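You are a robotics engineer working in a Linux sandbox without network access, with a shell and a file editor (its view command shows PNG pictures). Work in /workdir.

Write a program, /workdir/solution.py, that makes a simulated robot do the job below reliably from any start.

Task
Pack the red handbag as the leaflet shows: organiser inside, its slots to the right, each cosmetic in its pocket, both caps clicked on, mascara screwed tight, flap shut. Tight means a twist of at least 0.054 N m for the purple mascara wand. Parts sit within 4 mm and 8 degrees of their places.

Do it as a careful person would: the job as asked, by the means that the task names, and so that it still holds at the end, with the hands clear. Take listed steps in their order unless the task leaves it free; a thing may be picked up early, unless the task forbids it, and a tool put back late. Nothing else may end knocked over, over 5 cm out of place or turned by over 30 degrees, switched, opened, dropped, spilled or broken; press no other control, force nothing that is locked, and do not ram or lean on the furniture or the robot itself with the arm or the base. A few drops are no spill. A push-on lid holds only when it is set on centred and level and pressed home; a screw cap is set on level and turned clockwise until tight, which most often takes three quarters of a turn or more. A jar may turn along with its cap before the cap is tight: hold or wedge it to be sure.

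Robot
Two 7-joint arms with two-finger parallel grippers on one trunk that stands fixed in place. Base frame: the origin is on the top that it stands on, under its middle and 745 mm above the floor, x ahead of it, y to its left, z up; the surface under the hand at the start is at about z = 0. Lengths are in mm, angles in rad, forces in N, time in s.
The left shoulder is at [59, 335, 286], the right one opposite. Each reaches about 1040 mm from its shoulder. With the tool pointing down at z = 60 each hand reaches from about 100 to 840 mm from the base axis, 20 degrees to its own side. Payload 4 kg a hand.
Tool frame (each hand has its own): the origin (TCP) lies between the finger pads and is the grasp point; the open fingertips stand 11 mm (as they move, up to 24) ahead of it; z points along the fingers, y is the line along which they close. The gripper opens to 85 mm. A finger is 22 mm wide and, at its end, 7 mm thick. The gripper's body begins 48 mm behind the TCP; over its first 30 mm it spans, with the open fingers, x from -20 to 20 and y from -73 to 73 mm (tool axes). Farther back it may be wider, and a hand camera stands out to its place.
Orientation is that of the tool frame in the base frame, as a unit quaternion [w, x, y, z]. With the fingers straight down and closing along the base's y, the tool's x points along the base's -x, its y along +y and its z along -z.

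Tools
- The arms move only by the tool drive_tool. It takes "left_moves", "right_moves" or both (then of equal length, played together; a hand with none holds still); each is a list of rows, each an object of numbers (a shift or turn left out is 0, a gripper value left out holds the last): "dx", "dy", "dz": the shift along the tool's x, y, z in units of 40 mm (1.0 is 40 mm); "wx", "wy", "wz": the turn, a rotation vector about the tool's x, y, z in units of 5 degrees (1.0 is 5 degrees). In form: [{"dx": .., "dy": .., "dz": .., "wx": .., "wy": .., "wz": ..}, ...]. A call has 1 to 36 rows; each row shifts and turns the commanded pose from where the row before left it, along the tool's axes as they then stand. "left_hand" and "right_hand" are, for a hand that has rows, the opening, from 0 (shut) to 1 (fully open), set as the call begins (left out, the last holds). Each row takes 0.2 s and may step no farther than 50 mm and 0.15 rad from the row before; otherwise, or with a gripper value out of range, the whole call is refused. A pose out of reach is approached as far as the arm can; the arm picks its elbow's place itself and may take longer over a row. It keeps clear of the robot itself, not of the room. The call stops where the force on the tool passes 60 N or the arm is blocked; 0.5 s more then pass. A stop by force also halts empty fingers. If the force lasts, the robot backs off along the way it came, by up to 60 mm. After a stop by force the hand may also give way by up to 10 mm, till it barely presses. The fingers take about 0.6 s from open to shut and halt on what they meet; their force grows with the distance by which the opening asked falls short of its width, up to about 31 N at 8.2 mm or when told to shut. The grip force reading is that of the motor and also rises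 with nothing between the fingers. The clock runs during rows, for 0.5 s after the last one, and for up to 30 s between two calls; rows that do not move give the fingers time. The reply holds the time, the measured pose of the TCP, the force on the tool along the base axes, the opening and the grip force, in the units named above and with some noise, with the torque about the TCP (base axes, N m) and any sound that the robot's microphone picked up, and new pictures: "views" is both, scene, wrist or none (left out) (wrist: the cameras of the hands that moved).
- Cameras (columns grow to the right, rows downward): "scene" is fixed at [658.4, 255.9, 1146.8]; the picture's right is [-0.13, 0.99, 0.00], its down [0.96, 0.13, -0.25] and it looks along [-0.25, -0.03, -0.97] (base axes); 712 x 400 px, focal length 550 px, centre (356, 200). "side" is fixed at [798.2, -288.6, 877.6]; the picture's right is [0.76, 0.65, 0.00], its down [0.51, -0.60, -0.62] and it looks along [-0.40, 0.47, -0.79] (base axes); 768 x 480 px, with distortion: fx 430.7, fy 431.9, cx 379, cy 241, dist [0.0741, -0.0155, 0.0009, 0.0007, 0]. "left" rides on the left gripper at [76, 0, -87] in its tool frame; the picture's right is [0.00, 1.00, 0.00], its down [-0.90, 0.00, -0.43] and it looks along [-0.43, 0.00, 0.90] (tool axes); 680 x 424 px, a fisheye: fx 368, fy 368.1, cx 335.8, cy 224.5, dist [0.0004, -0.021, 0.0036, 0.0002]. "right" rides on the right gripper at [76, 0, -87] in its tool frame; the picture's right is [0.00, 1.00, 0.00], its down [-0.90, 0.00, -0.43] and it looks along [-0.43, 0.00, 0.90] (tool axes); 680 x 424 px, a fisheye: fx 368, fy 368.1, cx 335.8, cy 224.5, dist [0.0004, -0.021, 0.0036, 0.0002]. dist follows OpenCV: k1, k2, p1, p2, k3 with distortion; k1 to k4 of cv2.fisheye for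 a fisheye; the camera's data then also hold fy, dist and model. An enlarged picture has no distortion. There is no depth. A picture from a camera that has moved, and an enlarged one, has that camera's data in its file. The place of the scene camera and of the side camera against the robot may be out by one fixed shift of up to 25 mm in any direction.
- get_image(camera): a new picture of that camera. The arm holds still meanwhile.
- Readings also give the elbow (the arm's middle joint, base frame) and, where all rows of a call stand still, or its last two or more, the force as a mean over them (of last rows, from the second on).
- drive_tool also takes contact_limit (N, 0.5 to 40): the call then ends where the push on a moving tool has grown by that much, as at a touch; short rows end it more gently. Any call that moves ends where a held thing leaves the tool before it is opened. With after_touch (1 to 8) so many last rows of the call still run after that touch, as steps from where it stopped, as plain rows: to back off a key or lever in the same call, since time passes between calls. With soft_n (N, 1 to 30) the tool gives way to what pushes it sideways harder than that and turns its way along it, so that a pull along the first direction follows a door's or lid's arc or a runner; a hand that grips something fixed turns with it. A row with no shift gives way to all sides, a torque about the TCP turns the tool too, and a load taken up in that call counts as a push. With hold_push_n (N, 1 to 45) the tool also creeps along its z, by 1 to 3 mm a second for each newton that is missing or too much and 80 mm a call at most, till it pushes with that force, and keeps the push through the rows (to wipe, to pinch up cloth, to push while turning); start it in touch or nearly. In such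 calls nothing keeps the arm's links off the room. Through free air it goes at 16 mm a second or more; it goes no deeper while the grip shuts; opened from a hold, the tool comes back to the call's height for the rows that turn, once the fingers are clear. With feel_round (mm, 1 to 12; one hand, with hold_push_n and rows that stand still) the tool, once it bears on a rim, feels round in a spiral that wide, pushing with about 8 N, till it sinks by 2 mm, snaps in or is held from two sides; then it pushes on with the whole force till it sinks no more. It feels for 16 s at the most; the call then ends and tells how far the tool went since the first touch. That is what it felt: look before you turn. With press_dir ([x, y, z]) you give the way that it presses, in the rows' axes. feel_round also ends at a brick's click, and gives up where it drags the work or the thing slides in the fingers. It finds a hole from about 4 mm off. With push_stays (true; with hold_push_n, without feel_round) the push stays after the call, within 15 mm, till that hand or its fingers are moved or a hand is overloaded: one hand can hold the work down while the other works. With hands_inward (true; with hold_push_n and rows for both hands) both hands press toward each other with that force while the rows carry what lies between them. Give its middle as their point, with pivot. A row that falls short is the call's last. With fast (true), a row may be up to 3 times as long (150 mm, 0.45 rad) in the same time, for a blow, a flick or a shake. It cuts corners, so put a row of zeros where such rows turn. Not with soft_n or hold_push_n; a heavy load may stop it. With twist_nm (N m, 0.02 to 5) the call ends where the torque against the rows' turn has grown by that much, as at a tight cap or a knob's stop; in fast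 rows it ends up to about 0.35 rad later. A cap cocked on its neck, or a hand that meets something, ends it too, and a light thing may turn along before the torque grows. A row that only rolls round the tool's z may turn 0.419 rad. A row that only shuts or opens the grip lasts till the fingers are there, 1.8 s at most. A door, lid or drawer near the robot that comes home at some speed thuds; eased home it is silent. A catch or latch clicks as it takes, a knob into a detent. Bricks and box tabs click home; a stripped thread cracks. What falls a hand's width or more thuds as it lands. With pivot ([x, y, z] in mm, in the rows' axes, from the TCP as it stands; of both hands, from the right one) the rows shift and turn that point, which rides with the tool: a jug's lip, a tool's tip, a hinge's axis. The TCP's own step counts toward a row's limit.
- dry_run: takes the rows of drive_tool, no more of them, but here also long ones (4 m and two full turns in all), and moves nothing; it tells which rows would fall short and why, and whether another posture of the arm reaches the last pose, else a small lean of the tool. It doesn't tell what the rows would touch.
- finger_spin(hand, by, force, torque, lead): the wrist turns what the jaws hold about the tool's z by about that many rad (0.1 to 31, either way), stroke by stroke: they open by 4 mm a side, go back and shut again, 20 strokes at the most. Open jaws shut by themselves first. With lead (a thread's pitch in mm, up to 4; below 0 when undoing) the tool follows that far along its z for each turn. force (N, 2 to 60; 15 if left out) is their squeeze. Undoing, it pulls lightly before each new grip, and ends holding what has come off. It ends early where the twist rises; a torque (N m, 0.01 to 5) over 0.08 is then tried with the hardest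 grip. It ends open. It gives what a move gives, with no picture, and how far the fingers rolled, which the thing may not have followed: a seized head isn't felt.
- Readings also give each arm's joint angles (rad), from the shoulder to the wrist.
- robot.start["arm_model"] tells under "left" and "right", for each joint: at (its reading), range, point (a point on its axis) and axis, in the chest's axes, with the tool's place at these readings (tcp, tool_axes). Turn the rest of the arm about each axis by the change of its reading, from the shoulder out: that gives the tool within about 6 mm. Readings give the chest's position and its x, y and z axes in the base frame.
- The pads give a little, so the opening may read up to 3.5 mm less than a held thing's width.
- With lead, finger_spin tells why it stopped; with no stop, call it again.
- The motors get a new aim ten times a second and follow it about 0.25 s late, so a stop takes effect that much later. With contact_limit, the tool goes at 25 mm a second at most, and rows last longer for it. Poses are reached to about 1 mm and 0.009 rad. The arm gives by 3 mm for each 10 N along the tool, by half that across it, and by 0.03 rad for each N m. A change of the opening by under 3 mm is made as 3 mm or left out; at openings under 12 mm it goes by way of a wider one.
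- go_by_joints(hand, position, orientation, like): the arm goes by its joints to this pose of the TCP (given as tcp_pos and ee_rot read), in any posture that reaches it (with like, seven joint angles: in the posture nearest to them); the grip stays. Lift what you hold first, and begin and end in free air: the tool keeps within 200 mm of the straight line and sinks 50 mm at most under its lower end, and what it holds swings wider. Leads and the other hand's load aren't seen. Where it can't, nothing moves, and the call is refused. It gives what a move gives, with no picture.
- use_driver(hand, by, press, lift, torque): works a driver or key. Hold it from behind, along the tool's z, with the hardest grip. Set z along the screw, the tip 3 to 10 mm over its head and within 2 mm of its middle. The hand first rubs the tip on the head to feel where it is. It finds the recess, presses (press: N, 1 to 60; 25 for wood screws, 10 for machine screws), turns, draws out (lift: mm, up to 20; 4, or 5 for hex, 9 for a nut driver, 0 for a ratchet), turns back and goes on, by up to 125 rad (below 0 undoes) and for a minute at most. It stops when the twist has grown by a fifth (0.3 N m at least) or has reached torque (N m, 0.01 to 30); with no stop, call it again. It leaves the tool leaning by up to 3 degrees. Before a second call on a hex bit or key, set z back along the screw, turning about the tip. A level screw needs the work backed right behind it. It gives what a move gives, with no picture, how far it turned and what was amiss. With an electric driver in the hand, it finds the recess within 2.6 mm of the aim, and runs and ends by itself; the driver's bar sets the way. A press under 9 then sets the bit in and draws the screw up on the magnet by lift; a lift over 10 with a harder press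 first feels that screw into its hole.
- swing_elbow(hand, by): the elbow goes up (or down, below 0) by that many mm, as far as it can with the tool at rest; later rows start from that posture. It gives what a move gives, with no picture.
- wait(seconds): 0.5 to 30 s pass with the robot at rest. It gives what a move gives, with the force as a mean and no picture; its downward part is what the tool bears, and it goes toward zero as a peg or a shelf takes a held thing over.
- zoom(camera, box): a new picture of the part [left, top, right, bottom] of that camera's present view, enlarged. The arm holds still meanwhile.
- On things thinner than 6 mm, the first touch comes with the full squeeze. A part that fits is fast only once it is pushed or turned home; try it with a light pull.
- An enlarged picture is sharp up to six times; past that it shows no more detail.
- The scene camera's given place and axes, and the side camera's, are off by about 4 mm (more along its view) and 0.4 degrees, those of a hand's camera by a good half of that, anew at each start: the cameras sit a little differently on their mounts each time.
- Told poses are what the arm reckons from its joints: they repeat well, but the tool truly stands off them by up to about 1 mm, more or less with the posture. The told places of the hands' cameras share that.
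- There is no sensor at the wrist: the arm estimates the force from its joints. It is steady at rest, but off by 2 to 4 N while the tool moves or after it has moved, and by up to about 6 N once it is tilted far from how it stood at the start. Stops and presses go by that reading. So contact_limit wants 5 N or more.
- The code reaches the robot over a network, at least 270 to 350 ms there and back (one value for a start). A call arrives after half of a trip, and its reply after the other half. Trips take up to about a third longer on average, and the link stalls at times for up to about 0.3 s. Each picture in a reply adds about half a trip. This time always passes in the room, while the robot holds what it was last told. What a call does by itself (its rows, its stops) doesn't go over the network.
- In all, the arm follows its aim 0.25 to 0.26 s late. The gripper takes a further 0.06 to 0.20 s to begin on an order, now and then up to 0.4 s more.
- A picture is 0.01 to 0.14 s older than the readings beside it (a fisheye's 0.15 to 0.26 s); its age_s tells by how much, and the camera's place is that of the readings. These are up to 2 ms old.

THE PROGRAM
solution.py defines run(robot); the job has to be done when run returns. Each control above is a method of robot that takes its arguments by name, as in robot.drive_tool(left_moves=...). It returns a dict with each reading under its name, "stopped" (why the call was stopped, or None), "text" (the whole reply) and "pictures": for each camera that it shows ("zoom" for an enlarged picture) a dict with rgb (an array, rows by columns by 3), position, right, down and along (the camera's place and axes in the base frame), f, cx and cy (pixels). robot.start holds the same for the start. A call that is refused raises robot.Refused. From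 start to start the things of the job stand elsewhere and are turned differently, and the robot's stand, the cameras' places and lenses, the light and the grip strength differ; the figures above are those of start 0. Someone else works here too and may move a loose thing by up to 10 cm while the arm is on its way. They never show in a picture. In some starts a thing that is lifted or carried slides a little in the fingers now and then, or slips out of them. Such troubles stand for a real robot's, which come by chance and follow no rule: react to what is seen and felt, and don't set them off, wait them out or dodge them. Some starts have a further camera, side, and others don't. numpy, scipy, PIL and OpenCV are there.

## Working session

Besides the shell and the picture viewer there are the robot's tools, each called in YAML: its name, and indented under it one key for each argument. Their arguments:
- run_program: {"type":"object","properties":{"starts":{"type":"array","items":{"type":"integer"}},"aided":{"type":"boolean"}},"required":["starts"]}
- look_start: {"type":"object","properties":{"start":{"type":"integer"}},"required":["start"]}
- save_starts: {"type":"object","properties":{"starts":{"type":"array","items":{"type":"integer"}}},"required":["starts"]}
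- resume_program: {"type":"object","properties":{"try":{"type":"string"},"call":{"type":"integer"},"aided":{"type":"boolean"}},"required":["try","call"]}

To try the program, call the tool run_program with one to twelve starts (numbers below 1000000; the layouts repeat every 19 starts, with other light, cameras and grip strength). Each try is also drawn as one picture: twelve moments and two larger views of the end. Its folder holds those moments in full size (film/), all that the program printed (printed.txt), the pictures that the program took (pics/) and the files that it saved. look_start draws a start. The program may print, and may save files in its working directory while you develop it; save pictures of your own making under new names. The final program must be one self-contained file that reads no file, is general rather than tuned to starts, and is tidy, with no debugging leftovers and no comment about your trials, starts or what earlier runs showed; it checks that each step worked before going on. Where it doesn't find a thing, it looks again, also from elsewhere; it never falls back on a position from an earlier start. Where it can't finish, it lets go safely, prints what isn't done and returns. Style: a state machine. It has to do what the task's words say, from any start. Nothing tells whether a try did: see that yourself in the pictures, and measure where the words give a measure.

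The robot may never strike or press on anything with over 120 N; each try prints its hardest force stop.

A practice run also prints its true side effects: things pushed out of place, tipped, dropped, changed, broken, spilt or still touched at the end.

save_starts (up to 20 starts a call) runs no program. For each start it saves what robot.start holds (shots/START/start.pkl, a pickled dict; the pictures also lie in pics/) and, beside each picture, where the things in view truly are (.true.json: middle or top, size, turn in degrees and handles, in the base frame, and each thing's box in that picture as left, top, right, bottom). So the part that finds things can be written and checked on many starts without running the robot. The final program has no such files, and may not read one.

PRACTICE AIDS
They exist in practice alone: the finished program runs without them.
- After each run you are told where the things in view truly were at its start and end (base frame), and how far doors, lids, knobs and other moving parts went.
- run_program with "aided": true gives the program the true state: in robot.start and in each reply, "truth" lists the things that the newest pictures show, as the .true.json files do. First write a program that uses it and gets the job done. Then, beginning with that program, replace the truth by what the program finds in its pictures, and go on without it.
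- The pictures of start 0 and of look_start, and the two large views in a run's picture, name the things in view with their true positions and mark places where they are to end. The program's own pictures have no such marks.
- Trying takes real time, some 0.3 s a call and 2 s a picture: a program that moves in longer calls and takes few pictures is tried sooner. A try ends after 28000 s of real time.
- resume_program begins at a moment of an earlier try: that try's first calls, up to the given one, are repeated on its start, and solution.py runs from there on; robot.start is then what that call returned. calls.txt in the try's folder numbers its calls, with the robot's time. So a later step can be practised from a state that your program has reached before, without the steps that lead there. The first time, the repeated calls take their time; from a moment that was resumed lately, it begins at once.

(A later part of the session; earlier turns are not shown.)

```bash
cd /workdir && sed -n 1030,1445p solution.py
```

```text
class Hand(Arm):
    """An arm with its camera and its load, which keeps clear of what is known to be on the table."""

    def __init__(self, robot, side, world):
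        super().__init__(robot, side)
        picture = robot.start["pictures"][side]
        self.world, self.camera = world, Camera(picture)
        self.lens = self.pose.inverse() @ Place(picture["position"], np.transpose([picture[k] for k in CAMERA_AXES]))
        self.thing, self.hold, self.width, self.parked = None, None, 0.0, False

    def call(self, name, **arguments):
        super().call(name, **arguments)
        if self.thing:
            self.world.places[self.thing] = self.pose @ self.hold
            if self.opening < self.width - 3.0:
                thing, self.thing = self.thing, None
                raise Trouble(f"the {thing.name} slipped out of the fingers")

    def view(self, picture):
        return View(picture, self.camera, [(hand_shape(round(self.opening), False), self.pose)])

    def look(self):
        view = self.view(self.ask("get_image", camera=self.side)["pictures"][self.side])
        self.world.balance(view)
        return view

    def zoom(self, *groups, margin=14):
        """An enlarged picture of these groups of points."""
        lens = self.pose @ self.lens
        whole = View({**self.camera.picture, "position": lens.origin, **dict(zip(CAMERA_AXES, lens.axes.T))}, self.camera)
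        pixels = whole.project(np.concatenate(groups))
        low, high = np.maximum(pixels.min(0) - margin, 0), np.minimum(pixels.max(0) + margin, [whole.width, whole.height])
        if (high - low).min() < 2 * margin:
            return self.look()
        return self.view(self.ask("zoom", camera=self.side, box=[*low.tolist(), *high.tolist()])["pictures"]["zoom"])

    def bulk(self, opening):
        """Points on the hand and its load, in the tool's frame."""
        points = hand_shape(round(opening)).skin
        return np.concatenate([points, self.hold.out(self.thing.skin)]) if self.thing else points

    def room(self, points, *poses):
        return self.world.room(points, poses, [self.thing])

    def cleared(self, pose, opening):
        """The pose, raised until the hand is well clear of everything."""
        while self.room(self.bulk(opening), pose) < 12.0 and pose.origin[2] < 450:
            pose = pose.shifted(15.0 * UP)
        return pose

    def can_visit(self, pose):
        return self.reaches(pose, pose.raised_to(max(pose.origin[2], CRUISE + 45.0)))

    def vantage(self, eye, point, psi):
        """A pose, turned to about psi, that has the camera at eye and the point in the clear part of its picture."""
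        for turn in sorted(np.radians(np.arange(-180, 180, 15)), key=abs):
            for lean in (0.3, 0.0, 0.55):
                pose = Place.hand(eye, psi + turn, lean).nudged(np.r_[-self.lens.origin, 0, 0, 0])
                x, y, z = (pose @ self.lens).within(point)
                if abs(x) < 0.7 * z and -0.42 * z < y < 0.15 * z and self.may_reach(pose):
                    if self.room(self.bulk(WIDE), pose, pose.shifted(40 * UP)) > 20.0 and self.can_visit(pose):
                        return pose
        return None

    def move(self, *goals, **options):
        if not self.go(*goals, **options):
            raise Trouble(f"the {self.side} hand was held up on its way")

    def aloft(self, pose):
        """The pose, raised as far into the free air as the arm may take it."""
        higher = [pose.raised_to(z) for z in (360.0, 330.0, 300.0, 270.0) if z > pose.origin[2]]
        return next(filter(self.reaches, higher), pose)

    def route(self, goal, points):
        """The corners of the lowest way across to over the goal that is clear for these points on the hand."""
        best = (np.inf, None)
        for floor in np.arange(CRUISE + 15.0, 350.0, 30.0):
            ends = [pose.shifted(max(0.0, floor - pose.out(points)[:, 2].min()) * UP) for pose in (self.pose, goal)]
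            corners = [pose.shifted(max(0.0, floor - pose.out(points)[:, 2].min()) * UP) for pose in self.swing(*ends)]
            corners = ends[:1] + corners + ends[1:]
            swept = np.concatenate([pose.out(points) for pose in ends[:1] + between(corners, 15.0)])
            crowding = sum(BERTH - room for room in self.world.clearances(swept, [self.thing, self.world.trunk], BERTH))
            best = min(best, (crowding + floor / 100, corners), key=lambda entry: entry[0])
            if crowding < 0.5:
                break
        return best[1]

    def hop(self, goal, opening=None):
        """Get to a goal that rows can't reach, by the joints and through the free air."""
        self.go(self.aloft(self.pose))
        try:
            self.jump(self.aloft(goal))
        except Refusal:  # An upper arm that has rolled over can only be righted where it stands upright.
            near = Place.hand(at_height(self.shoulder + 300.0 * heading(self.radial(self.pose.origin)), 360.0), self.pose.psi)
            self.move(near)
            self.jump(near)
            self.jump(self.aloft(goal))
        self.move(goal, opening=opening)

    def draw_in(self, top):
        """Go up nearer to the shoulder, where the arm can't go straight up to this pose."""
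        inward = -70.0 * heading(self.radial(top.origin))
        way = [self.pose, self.pose.shifted(inward), top.shifted(inward)]
        if self.world.room(self.bulk(self.opening), way, [self.thing, self.world.trunk]) < 1.0:
            raise Trouble(f"the {self.side} hand has no room to rise")
        self.move(*way[1:])

    def travel(self, goal, opening=None):
        """Go up, across and down to the goal."""
        points = np.concatenate([self.bulk(width) for width in (self.opening, opening) if width is not None])
        first, *corners = self.route(goal, points)
        while self.off(first) > 3.0 and self.falls_short(self.go(first)):
            self.draw_in(first)
            first, *corners = self.route(goal, points)
        self.parked, way = False, between([self.pose] + corners)
        if self.prepare(way)[1] or self.falls_short(self.follow(way, opening=opening)):
            self.hop(corners[-1], opening)
        self.raise_elbow(150.0)
        if self.off(goal) > 3.0 and self.falls_short(self.go(goal)):
            self.hop(goal)

    def falls_short(self, arrived):
        """Whether the last move ended out of the arm's reach; one that was stopped is a trouble."""
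        if not arrived and self.reading["stopped"]:
            raise Trouble(f"the {self.side} hand was stopped on its way")
        return not arrived

    def withdraw(self):
        """Let go of what isn't carried, and get out and up from wherever the hand is."""
        if self.lift > TOUCH:
            self.ease()
        if not self.thing and self.read("gripper_force") > 5.0 and self.opening > 2.0:
            self.grip(self.opening + 6.0)
        lowest = self.pose.out(self.bulk(self.opening))[:, 2].min()
        if lowest < CRUISE:
            out = self.pose if self.thing else self.pose.backed(40.0)
            self.go(out, out.raised_to(max(out.origin[2], self.pose.origin[2] + CRUISE - lowest)), step=25.0)

    def park(self):
        if not self.parked:
            self.travel(PARKS[self.side])
            self.raise_elbow()
            self.parked = True
            if self.sag() > 80.0:
                with suppress(Refusal):
                    self.hop(PARKS[self.side])

    def feel(self, goal, step=4.0):
        """Move to the goal, but stop at a touch; tell how far short of it the hand ended."""
        self.go(goal, step=step, contact_limit=TOUCH)
        return float(np.linalg.norm(self.pose.origin - goal.origin))

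    def take(self, thing, width):
        """Shut the jaws on the thing."""
        if not width - 4.5 < self.grip(0.0) < width + 2.5:
            self.grip(width + 10.0)
            raise Trouble(f"the {thing.name} is not between the fingers")
        self.thing, self.width = thing, self.opening
        self.hold = self.pose.inverse() @ self.world.places[thing]

    def release(self, spare):
        self.thing = None
        self.grip(self.width + spare)

    def put_down(self):
        """Lower the load, if there is one, until it touches, and let go."""
        if self.thing:
            self.feel(self.pose.shifted(-(self.pose.out(self.bulk(self.opening))[:, 2].min() + 4.0) * UP), 3.0)
            self.release(12.0)

    def check_hold(self, view):
        """Find where the load now sits between the pads; a slide or a tilt has to fit clearly better than none."""
        thing, pads, held = self.thing, self.pose.backed(7.0 - tip_reach(self.width)), self.pose @ self.hold
        patches, best = self.world.patches([view], thing, held), (0.3, held)
        for slide, tilt in ((0, 0), (4, 0), (9, 0), (15, 0), (-5, 0), (-11, 0), (0, -0.1), (0, 0.1), (0, -0.28), (0, 0.28)):
            guess = pads.nudged([0, 0, slide, 0, tilt, 0]) @ pads.inverse() @ held
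            spread = [0.5 if slide else 1.2, 1.2, 3.0 if slide else 0.4, 0.01, 0.08 if tilt else 0.012, 0.01]
            place, share = self.world.fit([view], thing, guess, pads, spread, (3.0, 1.5, 1.0, 0.6))
            score = (share + self.world.agreement(patches, place, 0.0)) / 2 - 0.08 * bool(slide) - 0.14 * bool(tilt)
            best = max(best, (score, place), key=lambda entry: entry[0])
        self.hold, self.world.places[thing] = self.pose.inverse() @ best[1], best[1]

    def roll(self, angle, step=0.33, **options):
        """Turn clockwise about the fingers; tell whether nothing stopped that."""
        rows = int(np.ceil(abs(angle) / step)) or 1
        return self.drive([[0, 0, 0, 0, 0, angle / rows]] * rows + [np.zeros(6)], **options)

    def rewind(self, stroke):
        """Roll to where a stroke of this angle begins that lies in the middle of the wrist's range."""
        self.roll(self.sign * self.read("joint angles")[6] - stroke / 2)

    def bear(self, force):
        """Push along the fingers with this force."""
        self.drive([np.zeros(6)] * 6, hold_push_n=force)

    def ease(self):
        """Take the push off."""
        self.drive([np.r_[(0.32 * max(self.lift, 0.0) + 1.0) * UP @ self.pose.axes, 0, 0, 0], np.zeros(6), np.zeros(6)])


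# ---------------------------------------------------------------- grasps

class Grasp:
    """A way to hold a thing: the hand's pose, the width between the pads and how awkward it is."""

    def __init__(self, pose, width, cost, direct=False):
        self.pose, self.width, self.cost, self.direct = pose, width, cost, direct
        self.thing = self.source = self.hand = self.opening = self.way_out = self.landing = None


def alike(pose, other, angle):
    """Whether two poses are turned alike, within this angle."""
    return bool((pose.axes * other.axes).sum(0).min() > np.cos(angle))


def can_stand(thing, hold):
    """Whether the thing can be stood on the board out of this hold."""
    return thing is not WAND and hold.axis[2] <= 0.0


def standing_grasps(thing, place, psi):
    """From above or at a lean; psi is the turn that the hand will have when it packs the thing."""
    round_ = isinstance(thing, Turned)
    for number, (point, turn, width) in enumerate(thing.holds):
        tips = place.out(thing.middle) + about_z(place.yaw) @ (np.array(point, float) - thing.middle)
        for extra in np.radians(np.arange(-180, 180, 15)) if round_ else (0.0, np.pi):
            for lean in np.radians([0, -9, 9, -18, 18, -30, 30, -45, 45]):
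                pose = Place.hand(tips, (psi if round_ else place.yaw + turn) + extra, lean).backed(tip_reach(width))
                direct = upright(place) and number == 0 and lean == 0 and (round_ or extra == 0)
                yield Grasp(pose, width, 0.1 * abs(extra) + (0.0 if direct else 2.0 + 0.3 * number + abs(lean)), direct)


def lying_grasps(thing, place):
    """Across its body, leaning toward its head so that it can be stood up; or, for a box or a plain tube, by its ends."""
    body, round_, axis = thing.body, isinstance(thing, Turned), bearing(place.axis)
    floor = place.out(thing.middle)[2] - thing.half[0] if round_ else place.out(thing.corners)[:, 2].min()
    width = 2 * body.half[0 if round_ or abs(place.axes[2, 0]) < 0.5 else 1]
    for (side, sign), lean, tilt, along in product(((0.0, -1.0), (np.pi, 1.0)), np.radians([45, 36, 54, 28, 15, 0]),
                                                   np.radians([0, -10, 10, -20, 20] if round_ else [0]), (0.0, 0.5, -0.3)):
        tips = place.out((max(11.0, body.place.origin[2] - 5.0) + along * body.half[2]) * UP)
        pose = Place(tips, rotvec(tilt * place.axis) @ Place.hand(tips, axis + side, sign * lean).axes).backed(tip_reach(width))
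        low = min(pose.out(hand_shape(round(w), False).skin)[:, 2].min() for w in (width, width + 8))
        deeper = min(4.0, (low - floor - 2.0) / -pose.axis[2])
        if deeper > 0.5 - 5.0 * np.tan(lean):
            yield Grasp(pose.backed(-deeper), width, 2.0 + abs(lean - np.pi / 4) + 2 * abs(tilt) + 1.2 * bool(along),
                        thing is WAND and lean > 0.7 and tilt == along == 0)
    if not round_ or len(thing.sections) == 1:
        for side, aside in product((-QUARTER, QUARTER), (0.0, -3.5, 3.5, -7.0, 7.0)):
            tips = at_height(place.out(thing.middle), floor + 3.0) + aside * heading(axis + side)
            yield Grasp(Place.hand(tips, axis + side).backed(tip_reach(thing.length)), thing.length, 2.5 + 0.05 * abs(aside))


class Planner:
    """Chooses how a thing is taken up and, where it can't be packed from that grasp, where it is set down first."""

    HOVER, DETOUR = 70.0, 2.5

    def __init__(self, world, hands):
        self.world, self.hands = world, hands
        self.failures, self.missed, self.cleared = [], [], []

    def wariness(self, grasp, hand):
        """What it adds to a grasp's cost that grasps like it have failed."""
        return sum(0.5 * alike(other.pose, grasp.pose, 0.2) + 0.4 * (abs(other.pose.axes[:, 1] @ grasp.pose.axes[:, 1]) > 0.98)
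                   for other in self.failures if other.hand is hand and other.width == grasp.width)

    def plan(self, thing, place, limit=np.inf, to_pack=True):
        """The least awkward grasp that works, or None."""
        psi = self.world.places[BAG].yaw + thing.holds[0][1]
        options = list(product(lying_grasps(thing, place) if lying(place) else standing_grasps(thing, place, psi), self.hands))
        costs = [grasp.cost + (hand is not self.hands[0]) * (1.0 + 2.0 * grasp.direct) + self.wariness(grasp, hand)
                 for grasp, hand in options]
        best = None
        for number in np.argsort(costs):
            if costs[number] >= limit:
                break
            grasp, hand = options[number]
            grasp = Grasp(grasp.pose, grasp.width, costs[number], to_pack and grasp.direct and hand is self.hands[0])
            if self.work_out(grasp, hand, thing, place, limit):
                best, limit = grasp, grasp.cost
        return best

    def unblock(self, thing, packed):
        """A grasp that takes one of the thing's loose neighbours away to make room, or None."""
        places = self.world.places
        gaps = {other: apart(place.out(other.middle), places[thing].out(thing.middle))
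                for other, place in self.world.others([thing, *packed, *self.cleared]) if other in (*POCKETS, *SEATS)}
        for other in sorted(gaps, key=gaps.get):
            grasp = gaps[other] < 120.0 and self.plan(other, places[other], to_pack=False)
            if grasp:
                self.cleared.append(other)
                return grasp
        return None

    def sweep(self, thing, place):
        """A hand and the path of its shut fingers that push the thing along the board to where it can be grasped, or None.

        The thing may graze the bag on its way, and nothing else.
        """
        world, axis = self.world, bearing(place.axis) if lying(place) else place.yaw
        angles = sorted(world.places[BAG].yaw + np.radians(np.arange(0, 360, 30)), key=lambda a: abs(np.sin(2 * (a - axis))))
        for length, angle in product((45.0, 90.0, 140.0), angles):
            slide = [place.shifted(3.0 * UP + along * heading(angle)) for along in (5.0, length + 15.0)]
            if (world.inside_board(slide[1].out(thing.middle)) > 10.0 and world.room(thing.skin, slide, [thing, BAG]) > 1.0
                    and world.room((thing.skin + 2 * thing.middle) / 3, slide, [thing]) > 0.0):
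                pusher = next(self.pushers(thing, place, angle, length), None)
                if pusher and self.plan(thing, place.shifted(length * heading(angle))):
                    return pusher
        return None

    def pushers(self, thing, place, angle, length):
        """The hands and paths that push the thing this way and this far."""
        skin, floor, way = hand_shape(0).skin, place.out(thing.skin)[:, 2].min(), heading(angle)
        for aside, lean, turn in product((0.0, -6.0, 6.0), (0.0, 0.3, -0.3, 0.55, -0.55, 0.8, -0.8), (1, 3, 0, 2)):
            tips = at_height(place.out(thing.body.place.origin), floor + 3.0 + 11.0 * abs(np.sin(lean)))
            start = Place.hand(tips + aside * np.cross(UP, way), angle + turn * QUARTER, lean).backed(tip_reach(0.0))
            while thing.distance(place.within(start.out(skin))).min() < 3.0:
                start = start.shifted(-2.0 * way)
            end, clear = (start.shifted((length + extra) * way) for extra in (3.0, -2.0))
            path = [start.backed(self.HOVER), start, end, clear, clear.backed(self.HOVER)]
            stretches = ([start, end], [start, path[0], path[0].shifted(170.0 * UP)], [*path[3:], path[4].shifted(170.0 * UP)])
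            if all(self.world.room(skin, stretch, [thing], 2.0) > 1.5 for stretch in stretches):
                yield from ((hand, path) for hand in self.hands
                            if hand.reaches(start, end) and hand.can_visit(path[0]) and hand.can_visit(path[4]))

    def work_out(self, grasp, hand, thing, place, limit):
        """Fill in the grasp's details and tell whether it can be done at less than this cost."""
        pose, hover, hold = grasp.pose, grasp.pose.backed(self.HOVER), grasp.pose.inverse() @ place
        if not hand.may_reach(pose) or not (grasp.direct or can_stand(thing, hold) or grasp.cost + self.DETOUR < limit):
            return False
        way_in = [pose.backed(8.0), hover, hover.shifted(170.0 * UP)]
        rooms = {}
        for spare in (14.0, 8.0):
            opening = min(WIDE, grasp.width + spare)
            skin = hand_shape(round(opening)).skin
            if self.world.room(skin, [pose], [thing], 2.0) > 1.0:
                rooms[opening] = min(self.world.room(skin, way_in, [thing], 8.0), spare / 2 + 1.0)
        if not rooms:
            return False
        grasp.thing, grasp.source, grasp.hand, grasp.opening = thing, place, hand, max(rooms, key=rooms.get)
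        grasp.cost += 0.03 * (8.0 - rooms[grasp.opening]) ** 2 + 0.5 * max(0.0, abs(hand.twist(pose)) - 2.0)
        if rooms[grasp.opening] < 1.5 or grasp.cost >= limit:
            return False
        grasp.way_out = self.way_out(thing, grasp, hold)
        if grasp.way_out is None or not (hand.reaches(pose, grasp.way_out[-1]) and hand.can_visit(hover)):
            return False
        grasp.cost += 0.5 * (len(grasp.way_out) > 1)
        if not grasp.direct:
            grasp.landing = self.landing(hand, thing, hold, grasp.width, [np.eye(3)])
            if grasp.landing is None and not upright(place) and grasp.cost + self.DETOUR < limit:
                grasp.cost += self.DETOUR
                turns = [0.0] if lying(place) else [-QUARTER, QUARTER]
                tilts = [rotvec(turn * pose.axes[:, 1]) @ place.axes for turn in turns]
                grasp.landing = self.landing(hand, thing, hold, grasp.width, tilts)
        return (grasp.direct or grasp.landing is not None) and grasp.cost < limit

    def way_out(self, thing, grasp, hold):
        """Poses that lead straight up with the load, or first sideways from under what overhangs it."""
        hand, load = hand_shape(round(grasp.width)).skin, hold.out(thing.skin)
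        rise = CRUISE - grasp.pose.out(np.concatenate([hand, load]))[:, 2].min()
        slides = [length * heading(a * np.pi / 4) for length in (50.0, 110.0) for a in range(8)]
        for slide in [None] + slides:
            low = [] if slide is None else [grasp.pose.shifted(5.0 * UP + share * slide) for share in (0.0, 0.3, 1.0)]
            high = [([grasp.pose] + low)[-1].shifted(up * UP) for up in (15.0, rise)]
            if (self.world.room(hand, low + high, [thing], 2.0) > 1.5 and self.world.room(load, low[1:], [thing], 2.0) > 0.5
                    and self.world.room(load, high, [thing, BOARD, STAND], 2.0) > 1.5):
                return low[::2] + high[-1:]
        return None

    def spots(self, thing):
        """A few points on the board with much room round them."""
        board = self.world.places[BOARD]
        flat = np.mgrid[-120:121:20, -340:341:20, BOARD_TOP:BOARD_TOP + 1].reshape(3, -1).T
        points, found = board.out(flat), []
        columns = points + np.outer([10, 60, 120, 190], UP)[:, None]
        rooms = [other.distance(place.within(columns)).min(0) for other, place in self.world.others([thing, BOARD])]
        rooms += [np.hypot(*(flat - rest).T[:2]) + 10.0 for rest in RESTS.values()]
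        rooms = np.minimum(np.min(rooms + [(BOARD.half - np.abs(flat[:, :2])).min(1) + 20.0], 0), 90.0)
        rooms -= 0.02 * np.hypot(*(points - self.world.places[thing].origin).T[:2])
        for number in np.argsort(rooms)[::-1]:
            if len(found) < 4 and rooms[number] > 30.0 and all(apart(points[number], p) > 70.0 for p in found):
                found.append(points[number])
        return found

    def landing(self, hand, thing, hold, width, tilts):
        """A place on the board, with one of these tilts, where the hand can leave the thing nearer to being packed."""
        skin, yaw = hand_shape(round(min(WIDE, width + 14.0))).skin, self.world.places[BAG].yaw
        if not can_stand(thing, hold) and any(tilt[2, 2] > 0.9 for tilt in tilts):
            return None
        for spot in self.spots(thing):
            places = [self.world.resting(thing, about_z(yaw + turn) @ tilt, spot, BOARD_TOP)
                      for tilt in tilts for turn in np.radians(np.arange(0, 360, 20))]
            for place in sorted(places, key=lambda p: abs(hand.twist(p @ hold.inverse()))):
                pose = place @ hold.inverse()
                around = [pose.shifted(150.0 * UP), pose.shifted(12.0 * UP), pose.backed(30.0), pose.backed(60.0)]
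                if (hand.may_reach(pose) and not any(alike(pose, other, 0.5) for other in self.missed)
                        and self.world.room(skin, [pose], [thing]) > 1.0
                        and self.world.room(skin, around, [thing], 10.0) > 9.0
                        and self.world.room(thing.skin, [place.shifted(up * UP) for up in (15, 110)], [thing], 12.0) > 10.0
                        and hand.reaches(pose, around[0], around[-1])
                        and self.plan(thing, place, 1.0 if upright(place) else 4.0)):
                    return place
        return None

    def divert(self, grasp):
        """Give a grasp whose landing was not reached another one, or else the place where the thing was taken up."""
        hand = grasp.hand
        self.missed.append(grasp.landing @ hand.hold.inverse())
        grasp.landing = self.landing(hand, grasp.thing, hand.hold, grasp.width, [grasp.landing.axes]) or grasp.source


# ---------------------------------------------------------------- the job

ORDER = (ORGANISER, PERFUME, MASCARA, LIPSTICK, PERFUME_CAP, LIPSTICK_CAP, WAND, COMPACT, CARTON, SERUM)
```

```bash
cd /workdir && sed -n 1445,1750p solution.py
```

```text
ORDER = (ORGANISER, PERFUME, MASCARA, LIPSTICK, PERFUME_CAP, LIPSTICK_CAP, WAND, COMPACT, CARTON, SERUM)
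# Points in the board's frame from over which the board and the table round it can be seen.
LOOKOUTS = [(10, 260, 0), (70, -290, 0), (-170, -250, 0), (-190, -110, 0), (210, -60, 0), (-60, -470, 0), (210, 260, 0),
            (20, 30, 0), (-90, 400, 0), (-240, 130, 0)]
FOUND, TRIES = 0.55, 8
# The twists to tighten the wand to, stroke by stroke, in N m: 0.054 and a margin for the reading. The push holds its tube.
TWISTS, SCREW_PUSH = (0.14, 0.13, 0.12, 0.11, 0.1, 0.09, 0.09), 32.0


class State(Enum):
    (SURVEY, CALIBRATE, CHOOSE, FIND, GRASP, SWEEP, SET_DOWN, INSERT, PRESS, SCREW, TIGHTEN, CHECK, CENTRE, SHUT, LATCH,
     RECOVER, LEAVE, END) = range(18)


class Job:
    """The state machine: each state has a method of its name, which gives the next state or raises Trouble."""

    def __init__(self, robot):
        self.robot = robot
        self.world = World([Arm(robot, side).shoulder for side in PARKS])
        self.places = self.world.places
        self.hands = [Hand(robot, side, self.world) for side in PARKS]
        self.planner = Planner(self.world, self.hands)
        self.hand, self.thing, self.plan = self.hands[0], ORGANISER, None
        self.views, self.sure, self.packed = [], set(), []
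        self.calibrated = self.delivered = self.clicked = self.closed = False
        self.failed, self.troubles, self.datum = None, 0, 0.0

    def run(self):
        state = State.SURVEY
        while state is not State.END:
            try:
                state = getattr(self, state.name.lower())()
            except Trouble as trouble:
                print(f"{state.name.lower()}: {trouble}")
                if state is not State.RECOVER:
                    self.failed = state
                self.troubles += 1
                state = State.RECOVER if self.troubles < TRIES else State.LEAVE
        undone = [thing.name for thing in ORDER if thing not in self.packed] + ["flap"] * (not self.closed)
        print(f"Not done: {', '.join(undone)}." if undone else "The handbag is packed and shut.")

    # ------------------------------------------------------------ places

    def due(self):
        """The next thing to pack."""
        return next((thing for thing in ORDER if thing not in self.packed), None)

    def seat(self, thing):
        """Where the thing belongs."""
        if thing is ORGANISER:
            return self.places[BAG].shifted(BAG_FLOOR * UP)
        if thing in POCKETS:
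            return self.places[ORGANISER] @ Place([0.0, POCKETS[thing], POCKET_FLOOR])
        body, height = SEATS[thing]
        return self.seat(body).shifted(height * UP)

    @staticmethod
    def entry(thing):
        """How far over its seat the thing first meets what it goes into or onto."""
        if thing in SEATS:
            return SEATS[thing][0].length - SEATS[thing][1]
        return RIM - BAG_FLOOR if thing is ORGANISER else DECK - POCKET_FLOOR

    def place_organiser(self, place):
        self.places[ORGANISER] = place
        self.places.update({thing: self.seat(thing) for thing in self.packed if thing is not ORGANISER})

    def outline(self, thing):
        return self.places[thing].out(thing.corners)

    # ------------------------------------------------------------ looking

    def use(self, hand):
        if hand is not self.hand:
            self.hand.park()
            self.hand = hand
        return hand

    def regard(self, point, eyes, psi=None, hands=None):
        """Bring a hand's camera to one of the eyes to see the point; gives that hand, or None."""
        for hand in hands or sorted(self.hands, key=lambda hand: hand is not self.hand):
            for eye in eyes:
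                pose = hand.vantage(eye, point, hand.radial(point) + hand.twist(hand.pose) if psi is None else psi)
                if pose:
                    self.use(hand).travel(pose, None if hand.thing else WIDE)
                    return hand
        return None

    def overlook(self, point, psi=None, hands=None, height=440.0):
        """A picture from high over the point, in a list that is empty where no hand gets there."""
        asides = [0.0] + [length * heading(k * QUARTER) for length in (70.0, 150.0) for k in range(4)]
        eyes = [at_height(point, z) + aside for aside in asides for z in (height, height + 60.0)]
        hand = self.regard(at_height(point, 30.0), eyes, psi, hands)
        return [hand.look()] if hand else []

    def face(self, bag):
        """Give the work to the hand that is nearer to the bag, and take the bag to stand square to the room."""
        if not self.calibrated:
            self.hands.sort(key=lambda hand: apart(hand.shoulder, bag.origin))
            for hand in self.hands:
                hand.front = heading(bag.yaw) * np.sign(heading(bag.yaw) @ bag.origin)

    def sight_bag(self, guesses):
        """Find the bag from over each of these places in turn."""
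        self.places.pop(BAG, None)
        for guess in guesses:
            self.face(guess)
            front = self.hand.front
            views = self.overlook(guess.origin + about_z(bearing(front)) @ [15, 40, 0], bearing(front), self.hands[:1], 480.0)
            place, score = self.world.search(views, BAG, [guess] * self.calibrated)
            if score > FOUND:
                self.places[BAG] = place
                self.face(place)
                return views
        raise Trouble("the handbag is not to be seen")

    def likely(self, thing):
        """Where the thing may well be: in the board's place for it, or in its own once it has been brought there."""
        rests = [self.places[BOARD] @ Place(RESTS[thing])] if thing in RESTS else []
        return rests + [self.seat(thing)] if self.delivered else rests

    def hunt(self, missing, views, points):
        """Search the views for the missing things, and look from over these points until all are found."""
        newest = len(views)
        for point in [None] + points:
            if point is not None:
                more = self.overlook(point)
                views, newest = views + more, len(more)
            results = {}
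            while missing and newest:
                for thing in missing:
                    results[thing] = results.get(thing) or self.world.search(views, thing, self.likely(thing), newest)
                best = max(results, key=lambda thing: results[thing][1])
                if results[best][1] < FOUND:
                    break
                self.places[best] = results[best][0]
                missing.remove(best)
                results = {thing: result for thing, result in results.items() if thing.colour != best.colour}
            if not missing:
                break

    def inspect(self, thing):
        """Make sure of a loose thing's place and posture from two sides."""
        place = self.places[thing]
        middle, views = place.out(thing.middle), []
        upper = np.maximum(self.outline(thing), [-np.inf, -np.inf, middle[2] + 0.4 * np.ptp(self.outline(thing)[:, 2])])
        axis = bearing(place.axis) if lying(place) else self.hand.radial(middle) + QUARTER
        for side in (axis, axis + np.pi):
            eyes = [middle + distance * (np.sin(slope) * heading(side + aside) + np.cos(slope) * UP)
                    for slope in (0.6, 0.35) for aside in (0.0, -0.45, 0.45, -0.9, 0.9) for distance in (290.0, 400.0)]
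            eyes = [eye for eye in eyes if self.world.visible(eye, upper, [thing]).mean() > 0.7]
            hand = self.regard(middle, eyes)
            if hand:
                views.append(hand.zoom(middle + (thing.radius + 35.0) * np.r_[np.eye(3), -np.eye(3)]))
        place, score = self.world.search(views, thing, self.likely(thing) + [place])
        if views and score < FOUND:
            del self.places[thing]
            raise Trouble(f"the {thing.name} is not where it seemed to be")
        if views:
            self.places[thing] = self.world.oriented(views, thing, self.world.refit(views, thing, place)[0])

    def settle_board(self, views):
        """Correct the board's place by the things that stand in its places, and theirs by the board's."""
        board, shifts = self.places[BOARD], []
        for thing, view in ((thing, view) for thing in self.sure for view in views):
            rest = board @ Place(RESTS[thing])
            place, share = self.world.refit([view], thing, self.world.centred(view, thing, rest))
            if share > 0.5:
                shifts.append(place.origin - rest.origin)
        if len(shifts) > 2:
            board = self.places[BOARD] = board.shifted(np.median(shifts, 0))
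        self.places.update({thing: board @ Place(RESTS[thing]) for thing in self.sure | {STAND}})

    def confirm(self, view, thing, least_share=0.2):
        """Refine the thing's place from a close picture."""
        place, share = self.world.refit([view], thing, self.places[thing], (6.0, 3.0, 1.5, 0.7))
        if share < least_share or share < 0.7 and self.world.borne_out([view], thing, place) < 0.45:
            raise Trouble(f"the {thing.name} is no longer where it was")
        if thing is ORGANISER:
            self.place_organiser(place)
        self.places[thing] = place

    # ------------------------------------------------------------ states that look

    def survey(self):
        """Find the bag, the board and every thing, first where the board has a place for it."""
        guesses = []
        for hand in self.hands:
            hand.park()
        for name in {"scene", "side"} & set(self.robot.start["pictures"]):
            picture = self.hand.ask("get_image", camera=name)["pictures"][name]
            guesses.append(self.world.search([View(picture, Camera(picture))], BAG))
        guesses = [place for place, score in sorted(guesses, key=lambda guess: -guess[1]) if score > 0.3]
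        self.views = self.sight_bag(guesses + [Place([380.0, y, 0.0]) for y in (300.0, 0.0, -300.0)])
        board = self.places[BOARD] = self.places[BAG] @ Place([-10.0, 0.0, 0.0])
        for point in board.out(LOOKOUTS[:2]):
            self.views += self.overlook(point, board.yaw)
        board = self.places[BOARD] = self.world.refit(self.views, BOARD, board, (8.0, 4.0, 2.0, 1.0))[0]
        self.places.update({thing: board @ Place(rest) for thing, rest in RESTS.items()} | {LEAFLET: board})
        self.sure = {thing for thing in ORDER[1:] if self.world.borne_out(self.views, thing, self.places[thing]) > 0.45}
        missing = [thing for thing in ORDER if thing not in self.sure]
        for thing in missing:
            self.places.pop(thing, None)
        self.hunt(missing, self.views, list(board.out(LOOKOUTS[2:])))
        return State.CALIBRATE if ORGANISER in self.places else State.FIND

    def calibrate(self):
        """Learn how the working hand's camera sits on its mount, from three sides of the organiser."""
        hand, place, views = self.use(self.hands[0]), self.places[ORGANISER], []
        for twist in (1.3, 0.0, -1.3):
            psi = hand.radial(place.origin) + twist
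            hand.travel(hand.cleared(Place.hand(place.origin + 208.0 * UP - 40.0 * heading(psi), psi), WIDE), WIDE)
            views.append(hand.zoom(place.out(ORGANISER.corners), margin=25))
            if self.world.borne_out(views[-1:], ORGANISER, place, 15.0) < 0.6:
                raise Trouble("the organiser is no longer where it was")
        place = self.world.oriented(views + self.views, ORGANISER, self.world.search(views[1:2], ORGANISER, [place])[0])
        place, share = self.world.refit(views, ORGANISER, place, (6.0, 4.0, 2.0, 1.0, 0.6), [3.0] * 3 + [0.006] * 3)
        if share < 0.6:
            hand.camera.mount[:] = 0.0
            raise Trouble("the pictures of the organiser do not agree")
        self.places[ORGANISER], self.calibrated = place, True
        views = [view for view in self.views if view.camera is hand.camera]
        for thing in (BAG, BOARD):
            self.places[thing] = self.world.refit(views, thing, self.places[thing], (5.0, 2.5, 1.2))[0]
        self.settle_board(views)
        self.sure.add(ORGANISER)
        return State.CHOOSE

    def choose(self):
        self.failed, self.troubles, self.planner = None, 0, Planner(self.world, self.hands)
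        self.hands[0].sounds.clear()
        self.thing, self.delivered = self.due(), False
        if self.thing is None:
            return State.SHUT
        return State.GRASP if self.thing in self.sure else State.FIND

    def find(self):
        """Find the thing anew: near where it was, then all over the table."""
        thing, board = self.thing, self.places[BOARD]
        if self.failed is not None or thing not in self.places:
            last = self.places.pop(thing, self.hand.pose).origin
            points = sorted(board.out(LOOKOUTS), key=lambda point: apart(point, last))
            homes = [place.origin for place in self.likely(thing) if apart(place.origin, last) > 100.0]
            self.hunt([thing], [], [last] + homes + points)
        if thing not in self.places:
            raise Trouble(f"the {thing.name} is not to be seen")
        if not self.calibrated:
            return State.CALIBRATE
        seat, place = self.seat(thing), self.places[thing]
        if upright(place) and np.linalg.norm(place.origin - seat.origin) < (12.0 if thing is ORGANISER else 5.0):
            return self.after_insertion()
        self.inspect(thing)
        self.sure.add(thing)
        return State.GRASP

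    def check(self):
        """See that the thing sits in its place, or feel for its top where the picture leaves a doubt."""
        thing, hand = self.thing, self.use(self.hands[0])
        seat = self.seat(thing)
        self.places[thing] = seat
        if thing is not ORGANISER:
            hand.travel(hand.cleared(Place.hand(at_height(seat.origin, 215.0), seat.yaw + thing.holds[0][1]), WIDE), WIDE)
            view = hand.zoom(self.outline(ORGANISER), self.outline(thing))
            self.confirm(view, ORGANISER)
            self.places[thing] = seat = self.seat(thing)
            if self.world.borne_out([view], thing, seat, 1.5) < 0.45:
                self.gauge()
                self.touch_top(thing, most=2.0)
                hand.withdraw()
            self.packed.append(thing)
        return State.CENTRE if thing in (ORGANISER, WAND, SERUM) else State.CHOOSE

    # ------------------------------------------------------------ states that handle

    def grasp(self):
        """Take up the thing that is due or, if no hand can get at it, one that is in the way."""
        thing = self.thing = self.due()
        place = self.places[thing]
        if isinstance(thing, Slab) and upright(place) and np.cos(place.yaw - self.places[BAG].yaw) < 0:
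            self.places[thing] = place @ ABOUT_TURN
        plan = self.plan = self.planner.plan(thing, self.places[thing])
        if plan is None and self.failed is State.GRASP:
            plan = self.plan = self.planner.unblock(thing, self.packed)
            if plan is None:
                return State.SWEEP
        if plan is None:
            raise Trouble(f"no hand can get at the {thing.name}")
        thing = self.thing = plan.thing
        hand = self.use(plan.hand)
        hand.travel(plan.pose.backed(Planner.HOVER), plan.opening)
        view = hand.zoom(self.outline(thing), margin=25)
        self.confirm(view, thing, 0.5 if thing is ORGANISER else 0.2)
        correction = self.places[thing] @ plan.source.inverse()
        pose = correction @ plan.pose
        hand.move(pose.backed(30.0), step=5.0, contact_limit=2.5 * TOUCH)
        if hand.feel(pose) > 2.5:
            raise Trouble(f"the fingers met something on their way to the {thing.name}")
        hand.take(thing, plan.width)
        hand.move(*[correction @ pose for pose in plan.way_out], step=20.0)
        return State.INSERT if plan.direct else State.SET_DOWN

    def sweep(self):
        """Push a thing that the hands can't get round into the open."""
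        thing, self.failed = self.thing, State.SWEEP
        pusher = self.planner.sweep(thing, self.places[thing])
```

```bash
cd /workdir && sed -n 1750,2040p solution.py
```

```text
        pusher = self.planner.sweep(thing, self.places[thing])
        if pusher is None:
            raise Trouble(f"the {thing.name} can't be pushed into the open")
        hand, (above, start, end, *away) = self.use(pusher[0]), pusher[1]
        hand.travel(above, 0.0)
        if hand.feel(start) > 2.5 or hand.feel(end) > 2.5:
            raise Trouble(f"the fingers met something beside the {thing.name}")
        hand.move(*away, step=20.0)
        self.places[thing] = self.places[thing].shifted(end.origin - start.origin)
        return State.FIND

    def set_down(self):
        """Leave the thing on a free part of the board, from where it can be taken up better."""
        thing, hand, landing = self.thing, self.hand, self.plan.landing
        hand.travel(landing.shifted(35.0 * UP) @ hand.hold.inverse())
        hand.check_hold(hand.zoom(self.outline(thing), margin=40))
        hand.move(landing.shifted(12.0 * UP) @ hand.hold.inverse(), step=15.0)
        hand.feel(landing.shifted(-4.0 * UP) @ hand.hold.inverse(), 2.0)
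        hand.release(12.0)
        self.places[thing] = landing
        hand.go(hand.pose.backed(60.0), step=20.0)
        return State.GRASP

    def over(self, target, height):
        """The hand's pose that has its load this high over the target."""
        hand, goal = self.hand, target.shifted(height * UP)
        if isinstance(hand.thing, Turned):
            turn = target.yaw + hand.thing.holds[0][1] - (goal @ hand.hold.inverse()).psi
            goal = Place(goal.origin, about_z(turn) @ goal.axes)
        return goal @ hand.hold.inverse()

    def line_up(self):
        """Bring the load down to just over its place, with an eye on both; gives that place."""
        thing, hand, entry = self.thing, self.hand, self.entry(self.thing)
        if thing is ORGANISER:
            hand.travel(hand.cleared(self.over(self.seat(thing) @ Place([-60.0, 0.0, 0.0]), 147.0), hand.opening))
            view = hand.zoom(self.outline(thing), self.places[BAG].out(BAG.rim[0]))
            hand.check_hold(view)
            self.confirm(view, BAG)
            hand.move(hand.pose.shifted(self.places[BAG].axes @ [60.0, 0.0, 0.0]))
            return self.seat(thing)
        hand.travel(self.over(self.seat(thing), CRUISE - self.seat(thing).origin[2]))
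        view = hand.zoom(self.outline(thing), self.outline(ORGANISER))
        hand.check_hold(view)
        if abs(hand.pose.axis[2]) > 0.9:  # Leaning fingers hide the organiser.
            self.confirm(view, ORGANISER)
        hand.move(self.over(self.seat(thing), entry + 20.0), step=20.0)
        target = self.seat(thing)
        view = hand.zoom(self.outline(thing), target.out(np.array([[-35, -45, 25], [35, 45, 25], [35, -45, 25], [-35, 45, 25]])))
        hand.check_hold(view)
        place, share = self.world.refit([view], ORGANISER, self.places[ORGANISER], (2.0, 1.0, 0.6))
        if share > 0.4:
            self.place_organiser(place)
        return self.seat(thing)

    def insert(self):
        """Lower the organiser into the bag, a part into its pocket, or a cap or the wand onto its body."""
        thing, hand, entry = self.thing, self.hand, self.entry(self.thing)
        self.delivered = True
        target = self.line_up()
        hand.sounds.clear()
        for gap in (10.0, 3.0):
            hand.move(self.over(target, entry + gap), step=10.0)
        goal = self.over(target, -3.0)
        lowest = (100.0 if thing is COMPACT else 94.0) + tip_reach(hand.width)
        goal = goal.raised_to(max(goal.origin[2], lowest))
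        deep_enough = max(goal.origin[2] + 3.0, self.over(target, entry - 10.0 if thing in POCKETS else 10.0).origin[2])
        hand.feel(goal, 3.0)
        if hand.pose.origin[2] > deep_enough:
            if thing is not ORGANISER:
                hand.drive([np.zeros(6)] * 3, hold_push_n=8.0, feel_round=3.0, press_dir=(-UP @ hand.pose.axes).tolist())
            hand.ease()
            hand.feel(hand.pose.raised_to(goal.origin[2]), 3.0)
        if hand.pose.origin[2] > deep_enough:
            raise Trouble(f"the {thing.name} does not go in")
        hand.release(20.0 if thing is ORGANISER else 4.5)
        self.places[thing] = target
        hand.move(hand.pose.raised_to(CRUISE + 25.0), step=20.0)
        return self.after_insertion()

    def after_insertion(self):
        return State.SCREW if self.thing is WAND else State.PRESS if self.thing in SEATS else State.CHECK

    def tips_at(self, thing, height, opening=0.0):
        """The hand as it is turned, upright, with its fingertips this high over the top of the seated thing."""
        top = (self.places[thing] if thing is ORGANISER else self.seat(thing)).out(thing.length * UP)
        return Place.hand(top + (self.datum + height + tip_reach(opening)) * UP, self.hand.pose.psi)

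    def proud(self, thing):
        """How far the shut fingertips are over where the top of the seated thing should be."""
        return self.hand.pose.origin[2] - self.tips_at(thing, 0.0).origin[2]

    def touch_top(self, thing, least=-1.9, most=7.0):
        """Set the shut fingertips on the thing's top, which has to stand proud by an amount in this range."""
        self.hand.move(self.tips_at(thing, 9.0), step=15.0)
        self.hand.feel(self.tips_at(thing, least - 1.2), 2.0)
        if not least < self.proud(thing) < most:
            self.delivered &= thing is not self.thing or self.proud(thing) > least
            raise Trouble(f"the top of the {thing.name} is not felt where it should be")

    def gauge(self):
        """Learn on the top of the organiser's tab by how much the hand's told height is off; ends over the thing."""
        hand, self.datum = self.use(self.hands[0]), 0.0
        seat = self.seat(self.thing)
        above = [Place.hand(at_height(place.origin, CRUISE + 25.0), seat.yaw + self.thing.holds[0][1])
                 for place in (self.places[ORGANISER], seat)]
        hand.travel(above[0])
        hand.grip(0.0)
        self.touch_top(ORGANISER, -7.0)
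        self.datum = self.proud(ORGANISER)
        hand.move(*above, step=25.0)
        return hand

    def press(self):
        """Press a cap home with the fingertips until it clicks."""
        thing, hand = self.thing, self.gauge()
        self.touch_top(thing)
        hand.bear(18.0)
        if not hand.heard("snap", "click"):
            hand.bear(30.0)
        home = self.proud(thing) < (2.0 if hand.heard("snap", "click") else 0.5)
        hand.withdraw()
        if not home:
            raise Trouble(f"the {thing.name} has not clicked on")
        return State.CHECK

    def screw(self):
        """Run the wand down between the pads."""
        hand, stroke = self.gauge(), 4.6
        hand.grip(24.0)
        for _ in range(5):
            hand.rewind(stroke)
            for height in (-7.0, -9.0):
                hand.move(self.tips_at(WAND, height, 16.0), step=15.0)
            if abs(hand.grip(0.0) - WAND.holds[0][2]) > 3.5:
                self.delivered = hand.opening > 2.0
                raise Trouble("the wand is not between the fingers")
            hand.bear(8.0)
            hand.roll(stroke, hold_push_n=8.0)
            hand.ease()
            hand.grip(24.0)
            hand.move(self.tips_at(WAND, -6.0, 16.0), step=10.0)
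        return State.TIGHTEN

    def tighten(self):
        """Turn the wand by its top, under a push that keeps the tube from turning, until it has twice borne the twist."""
        hand, stroke, borne = self.hand, 2.4, 0
        hand.move(self.tips_at(WAND, 14.0), step=15.0)
        hand.grip(0.0)
        for twist in TWISTS:
            hand.rewind(stroke)
            self.touch_top(WAND)
            down = self.proud(WAND) < 1.8
            hand.bear(SCREW_PUSH)
            borne += not hand.roll(stroke, 0.2, hold_push_n=SCREW_PUSH, twist_nm=twist) and down
            hand.ease()
            hand.move(self.tips_at(WAND, 14.0), step=15.0)
            if borne == 2:
                return State.CHECK
        raise Trouble("the wand does not come tight")

    def centre(self):
        """Measure the organiser against the bag, and shift it by its tab until it sits in the middle."""
        hand = self.use(self.hands[0])
        for _ in range(4):
            bag = self.places[BAG]
            hand.travel(hand.cleared(Place.hand(bag.out([-35.0, 0.0, 250.0]), bag.yaw, 0.25), WIDE), WIDE)
            view = hand.zoom(bag.out(BAG.rim[0]), self.outline(ORGANISER))
            self.confirm(view, BAG)
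            self.confirm(view, ORGANISER, 0.3)
            place, seat = self.places[ORGANISER], self.seat(ORGANISER)
            if np.linalg.norm((place.out(ORGANISER.corners) - seat.out(ORGANISER.corners)), axis=1).max() < 1.7:
                self.packed += [ORGANISER] * (ORGANISER not in self.packed)
                return State.CHOOSE
            tab = Place.hand([0.0, 0.0, ORGANISER.length - 8.0 + tip_reach(8.0)], 0.0)
            hand.travel((place @ tab).backed(25.0), 17.0)
            if hand.feel(place @ tab, 3.0) > 2.0 or abs(hand.grip(0.0) - ORGANISER.holds[0][2]) > 3.5:
                raise Trouble("the organiser's tab is not between the fingers")
            hand.move(seat @ place.inverse() @ hand.pose, step=1.0)
            hand.grip(15.0)
            self.place_organiser(seat)
        raise Trouble("the organiser does not stay in the middle of the bag")

    @staticmethod
    def flap_path(aside):
        """The hand's poses, in the bag's frame, that lever the flap up by its lip and tip it over its hinge."""
        path = []
        for angle in np.radians(np.arange(176, 73, -2)):
            along, down = FLAP_LONG + 11.0 * abs(np.cos(angle)), np.interp(np.degrees(angle), [55, 90, 172], [62, 44, 26])
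            path.append(Place.hand(HINGE + rotvec([0, -angle, 0]) @ [along, aside, -down], 0.0).backed(tip_reach(50.0)))
        return [path[0].backed(90.0), path[0].backed(55.0)] + path

    def flap_ways(self):
        """The hands and paths that can shut the flap, those with ample room behind it first."""
        ways = []
        for hand, aside in product(self.hands, (0.0, -45.0, 45.0, -70.0, 70.0, -90.0, 90.0)):
            path = [self.places[BAG] @ pose for pose in self.flap_path(aside)]
            room = self.world.room(hand_shape(50).skin, path[:3], [BAG], 14.0)
            if room > 2.0 and hand.reaches(*path[::9], path[2]):
                ways.append((room, hand, path))
        return [way[1:] for way in sorted(ways, key=lambda way: -way[0])]

    def shut(self):
        ways = self.flap_ways()
        if not ways:
            raise Trouble("no hand can get behind the flap")
        hand, path = ways[self.troubles // 2 % len(ways)]
        self.use(hand).travel(path[0], 50.0)
        hand.move(path[1])
        if hand.feel(path[2], 5.0) > 3.0:
            raise Trouble("the fingers met something behind the flap")
        hand.sounds.clear()
        hand.follow(path[3:], rest=8)
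        hand.go(hand.aloft(hand.pose))
        self.clicked = hand.heard("click")
        return State.LATCH

    def latch(self):
        """See that the flap is down; unless its catch was heard to take, press it and feel that it is home."""
        views = self.overlook(self.places[BAG].origin, self.places[BAG].yaw)
        bag = self.places.pop(BAG)
        down = self.world.borne_out(views, SHUT_BAG, bag, 10.0) > max(0.6, self.world.borne_out(views, BAG, bag, 10.0))
        self.places[BAG] = bag
        if not down:
            raise Trouble("the flap is not down")
        if not self.clicked:
            top = bag @ Place.hand([25.0, 0.0, HINGE[2] + 2.5 + tip_reach(0.0) + self.datum], 0.0)
            hand = self.use(self.hands[0])
            hand.travel(top.backed(45.0), 0.0)
            hand.sounds.clear()
            hand.feel(top.backed(-5.0), 3.0)
            hand.bear(15.0)
            home = hand.heard("click") or abs(hand.pose.origin[2] - top.origin[2]) < 2.5
            hand.withdraw()
            if not home:
                raise Trouble("the flap has not caught")
        self.closed = True
        return State.LEAVE

    # ------------------------------------------------------------ ways out

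    def recover(self):
        """Get clear, look at the bag again, and go back to the state that fits what is now held and known."""
        hand = self.hand
        hand.withdraw()
        if self.failed is State.SURVEY:
            return State.SURVEY
        if self.failed is State.SHUT:
            return State.LATCH
        if self.failed is State.GRASP and self.plan:
            self.planner.failures.append(self.plan)
        if self.failed in (State.INSERT, State.PRESS, State.SCREW, State.TIGHTEN, State.CHECK, State.CENTRE, State.LATCH):
            bag = self.places[BAG]
            try:
                views = self.sight_bag([bag, self.places[BOARD]])
            finally:
                self.places.setdefault(BAG, bag)
            if ORGANISER in self.packed:
                guess = self.places[BAG] @ bag.inverse() @ self.places[ORGANISER]
                self.place_organiser(guess)
                self.place_organiser(self.world.refit(views, ORGANISER, guess, (8.0, 4.0, 2.0, 1.0))[0])
        if hand.thing and self.failed is State.SET_DOWN:
            self.planner.divert(self.plan)
        if hand.thing:
            return State.INSERT if self.plan.direct else State.SET_DOWN
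        if self.failed is State.LATCH:
            return State.SHUT
        return State.CENTRE if self.failed is State.CENTRE and self.thing in self.packed else State.FIND

    def carry_aside(self):
        hand = self.hand
        for spot in self.planner.spots(hand.thing)[:1] if hand.thing else ():
            landing = self.world.resting(hand.thing, self.places[hand.thing].axes, spot, BOARD_TOP)
            hand.travel(landing.shifted(20.0 * UP) @ hand.hold.inverse())

    def leave(self):
        """Put down what is still held, and take the hand away, as far as each can be done."""
        for step in (self.hand.withdraw, self.carry_aside, self.hand.put_down, self.hand.withdraw, self.hand.park):
            try:
                step()
            except Trouble as trouble:
                print(f"leave: {trouble}")
        return State.END


def run(robot):
    Job(robot).run()
```

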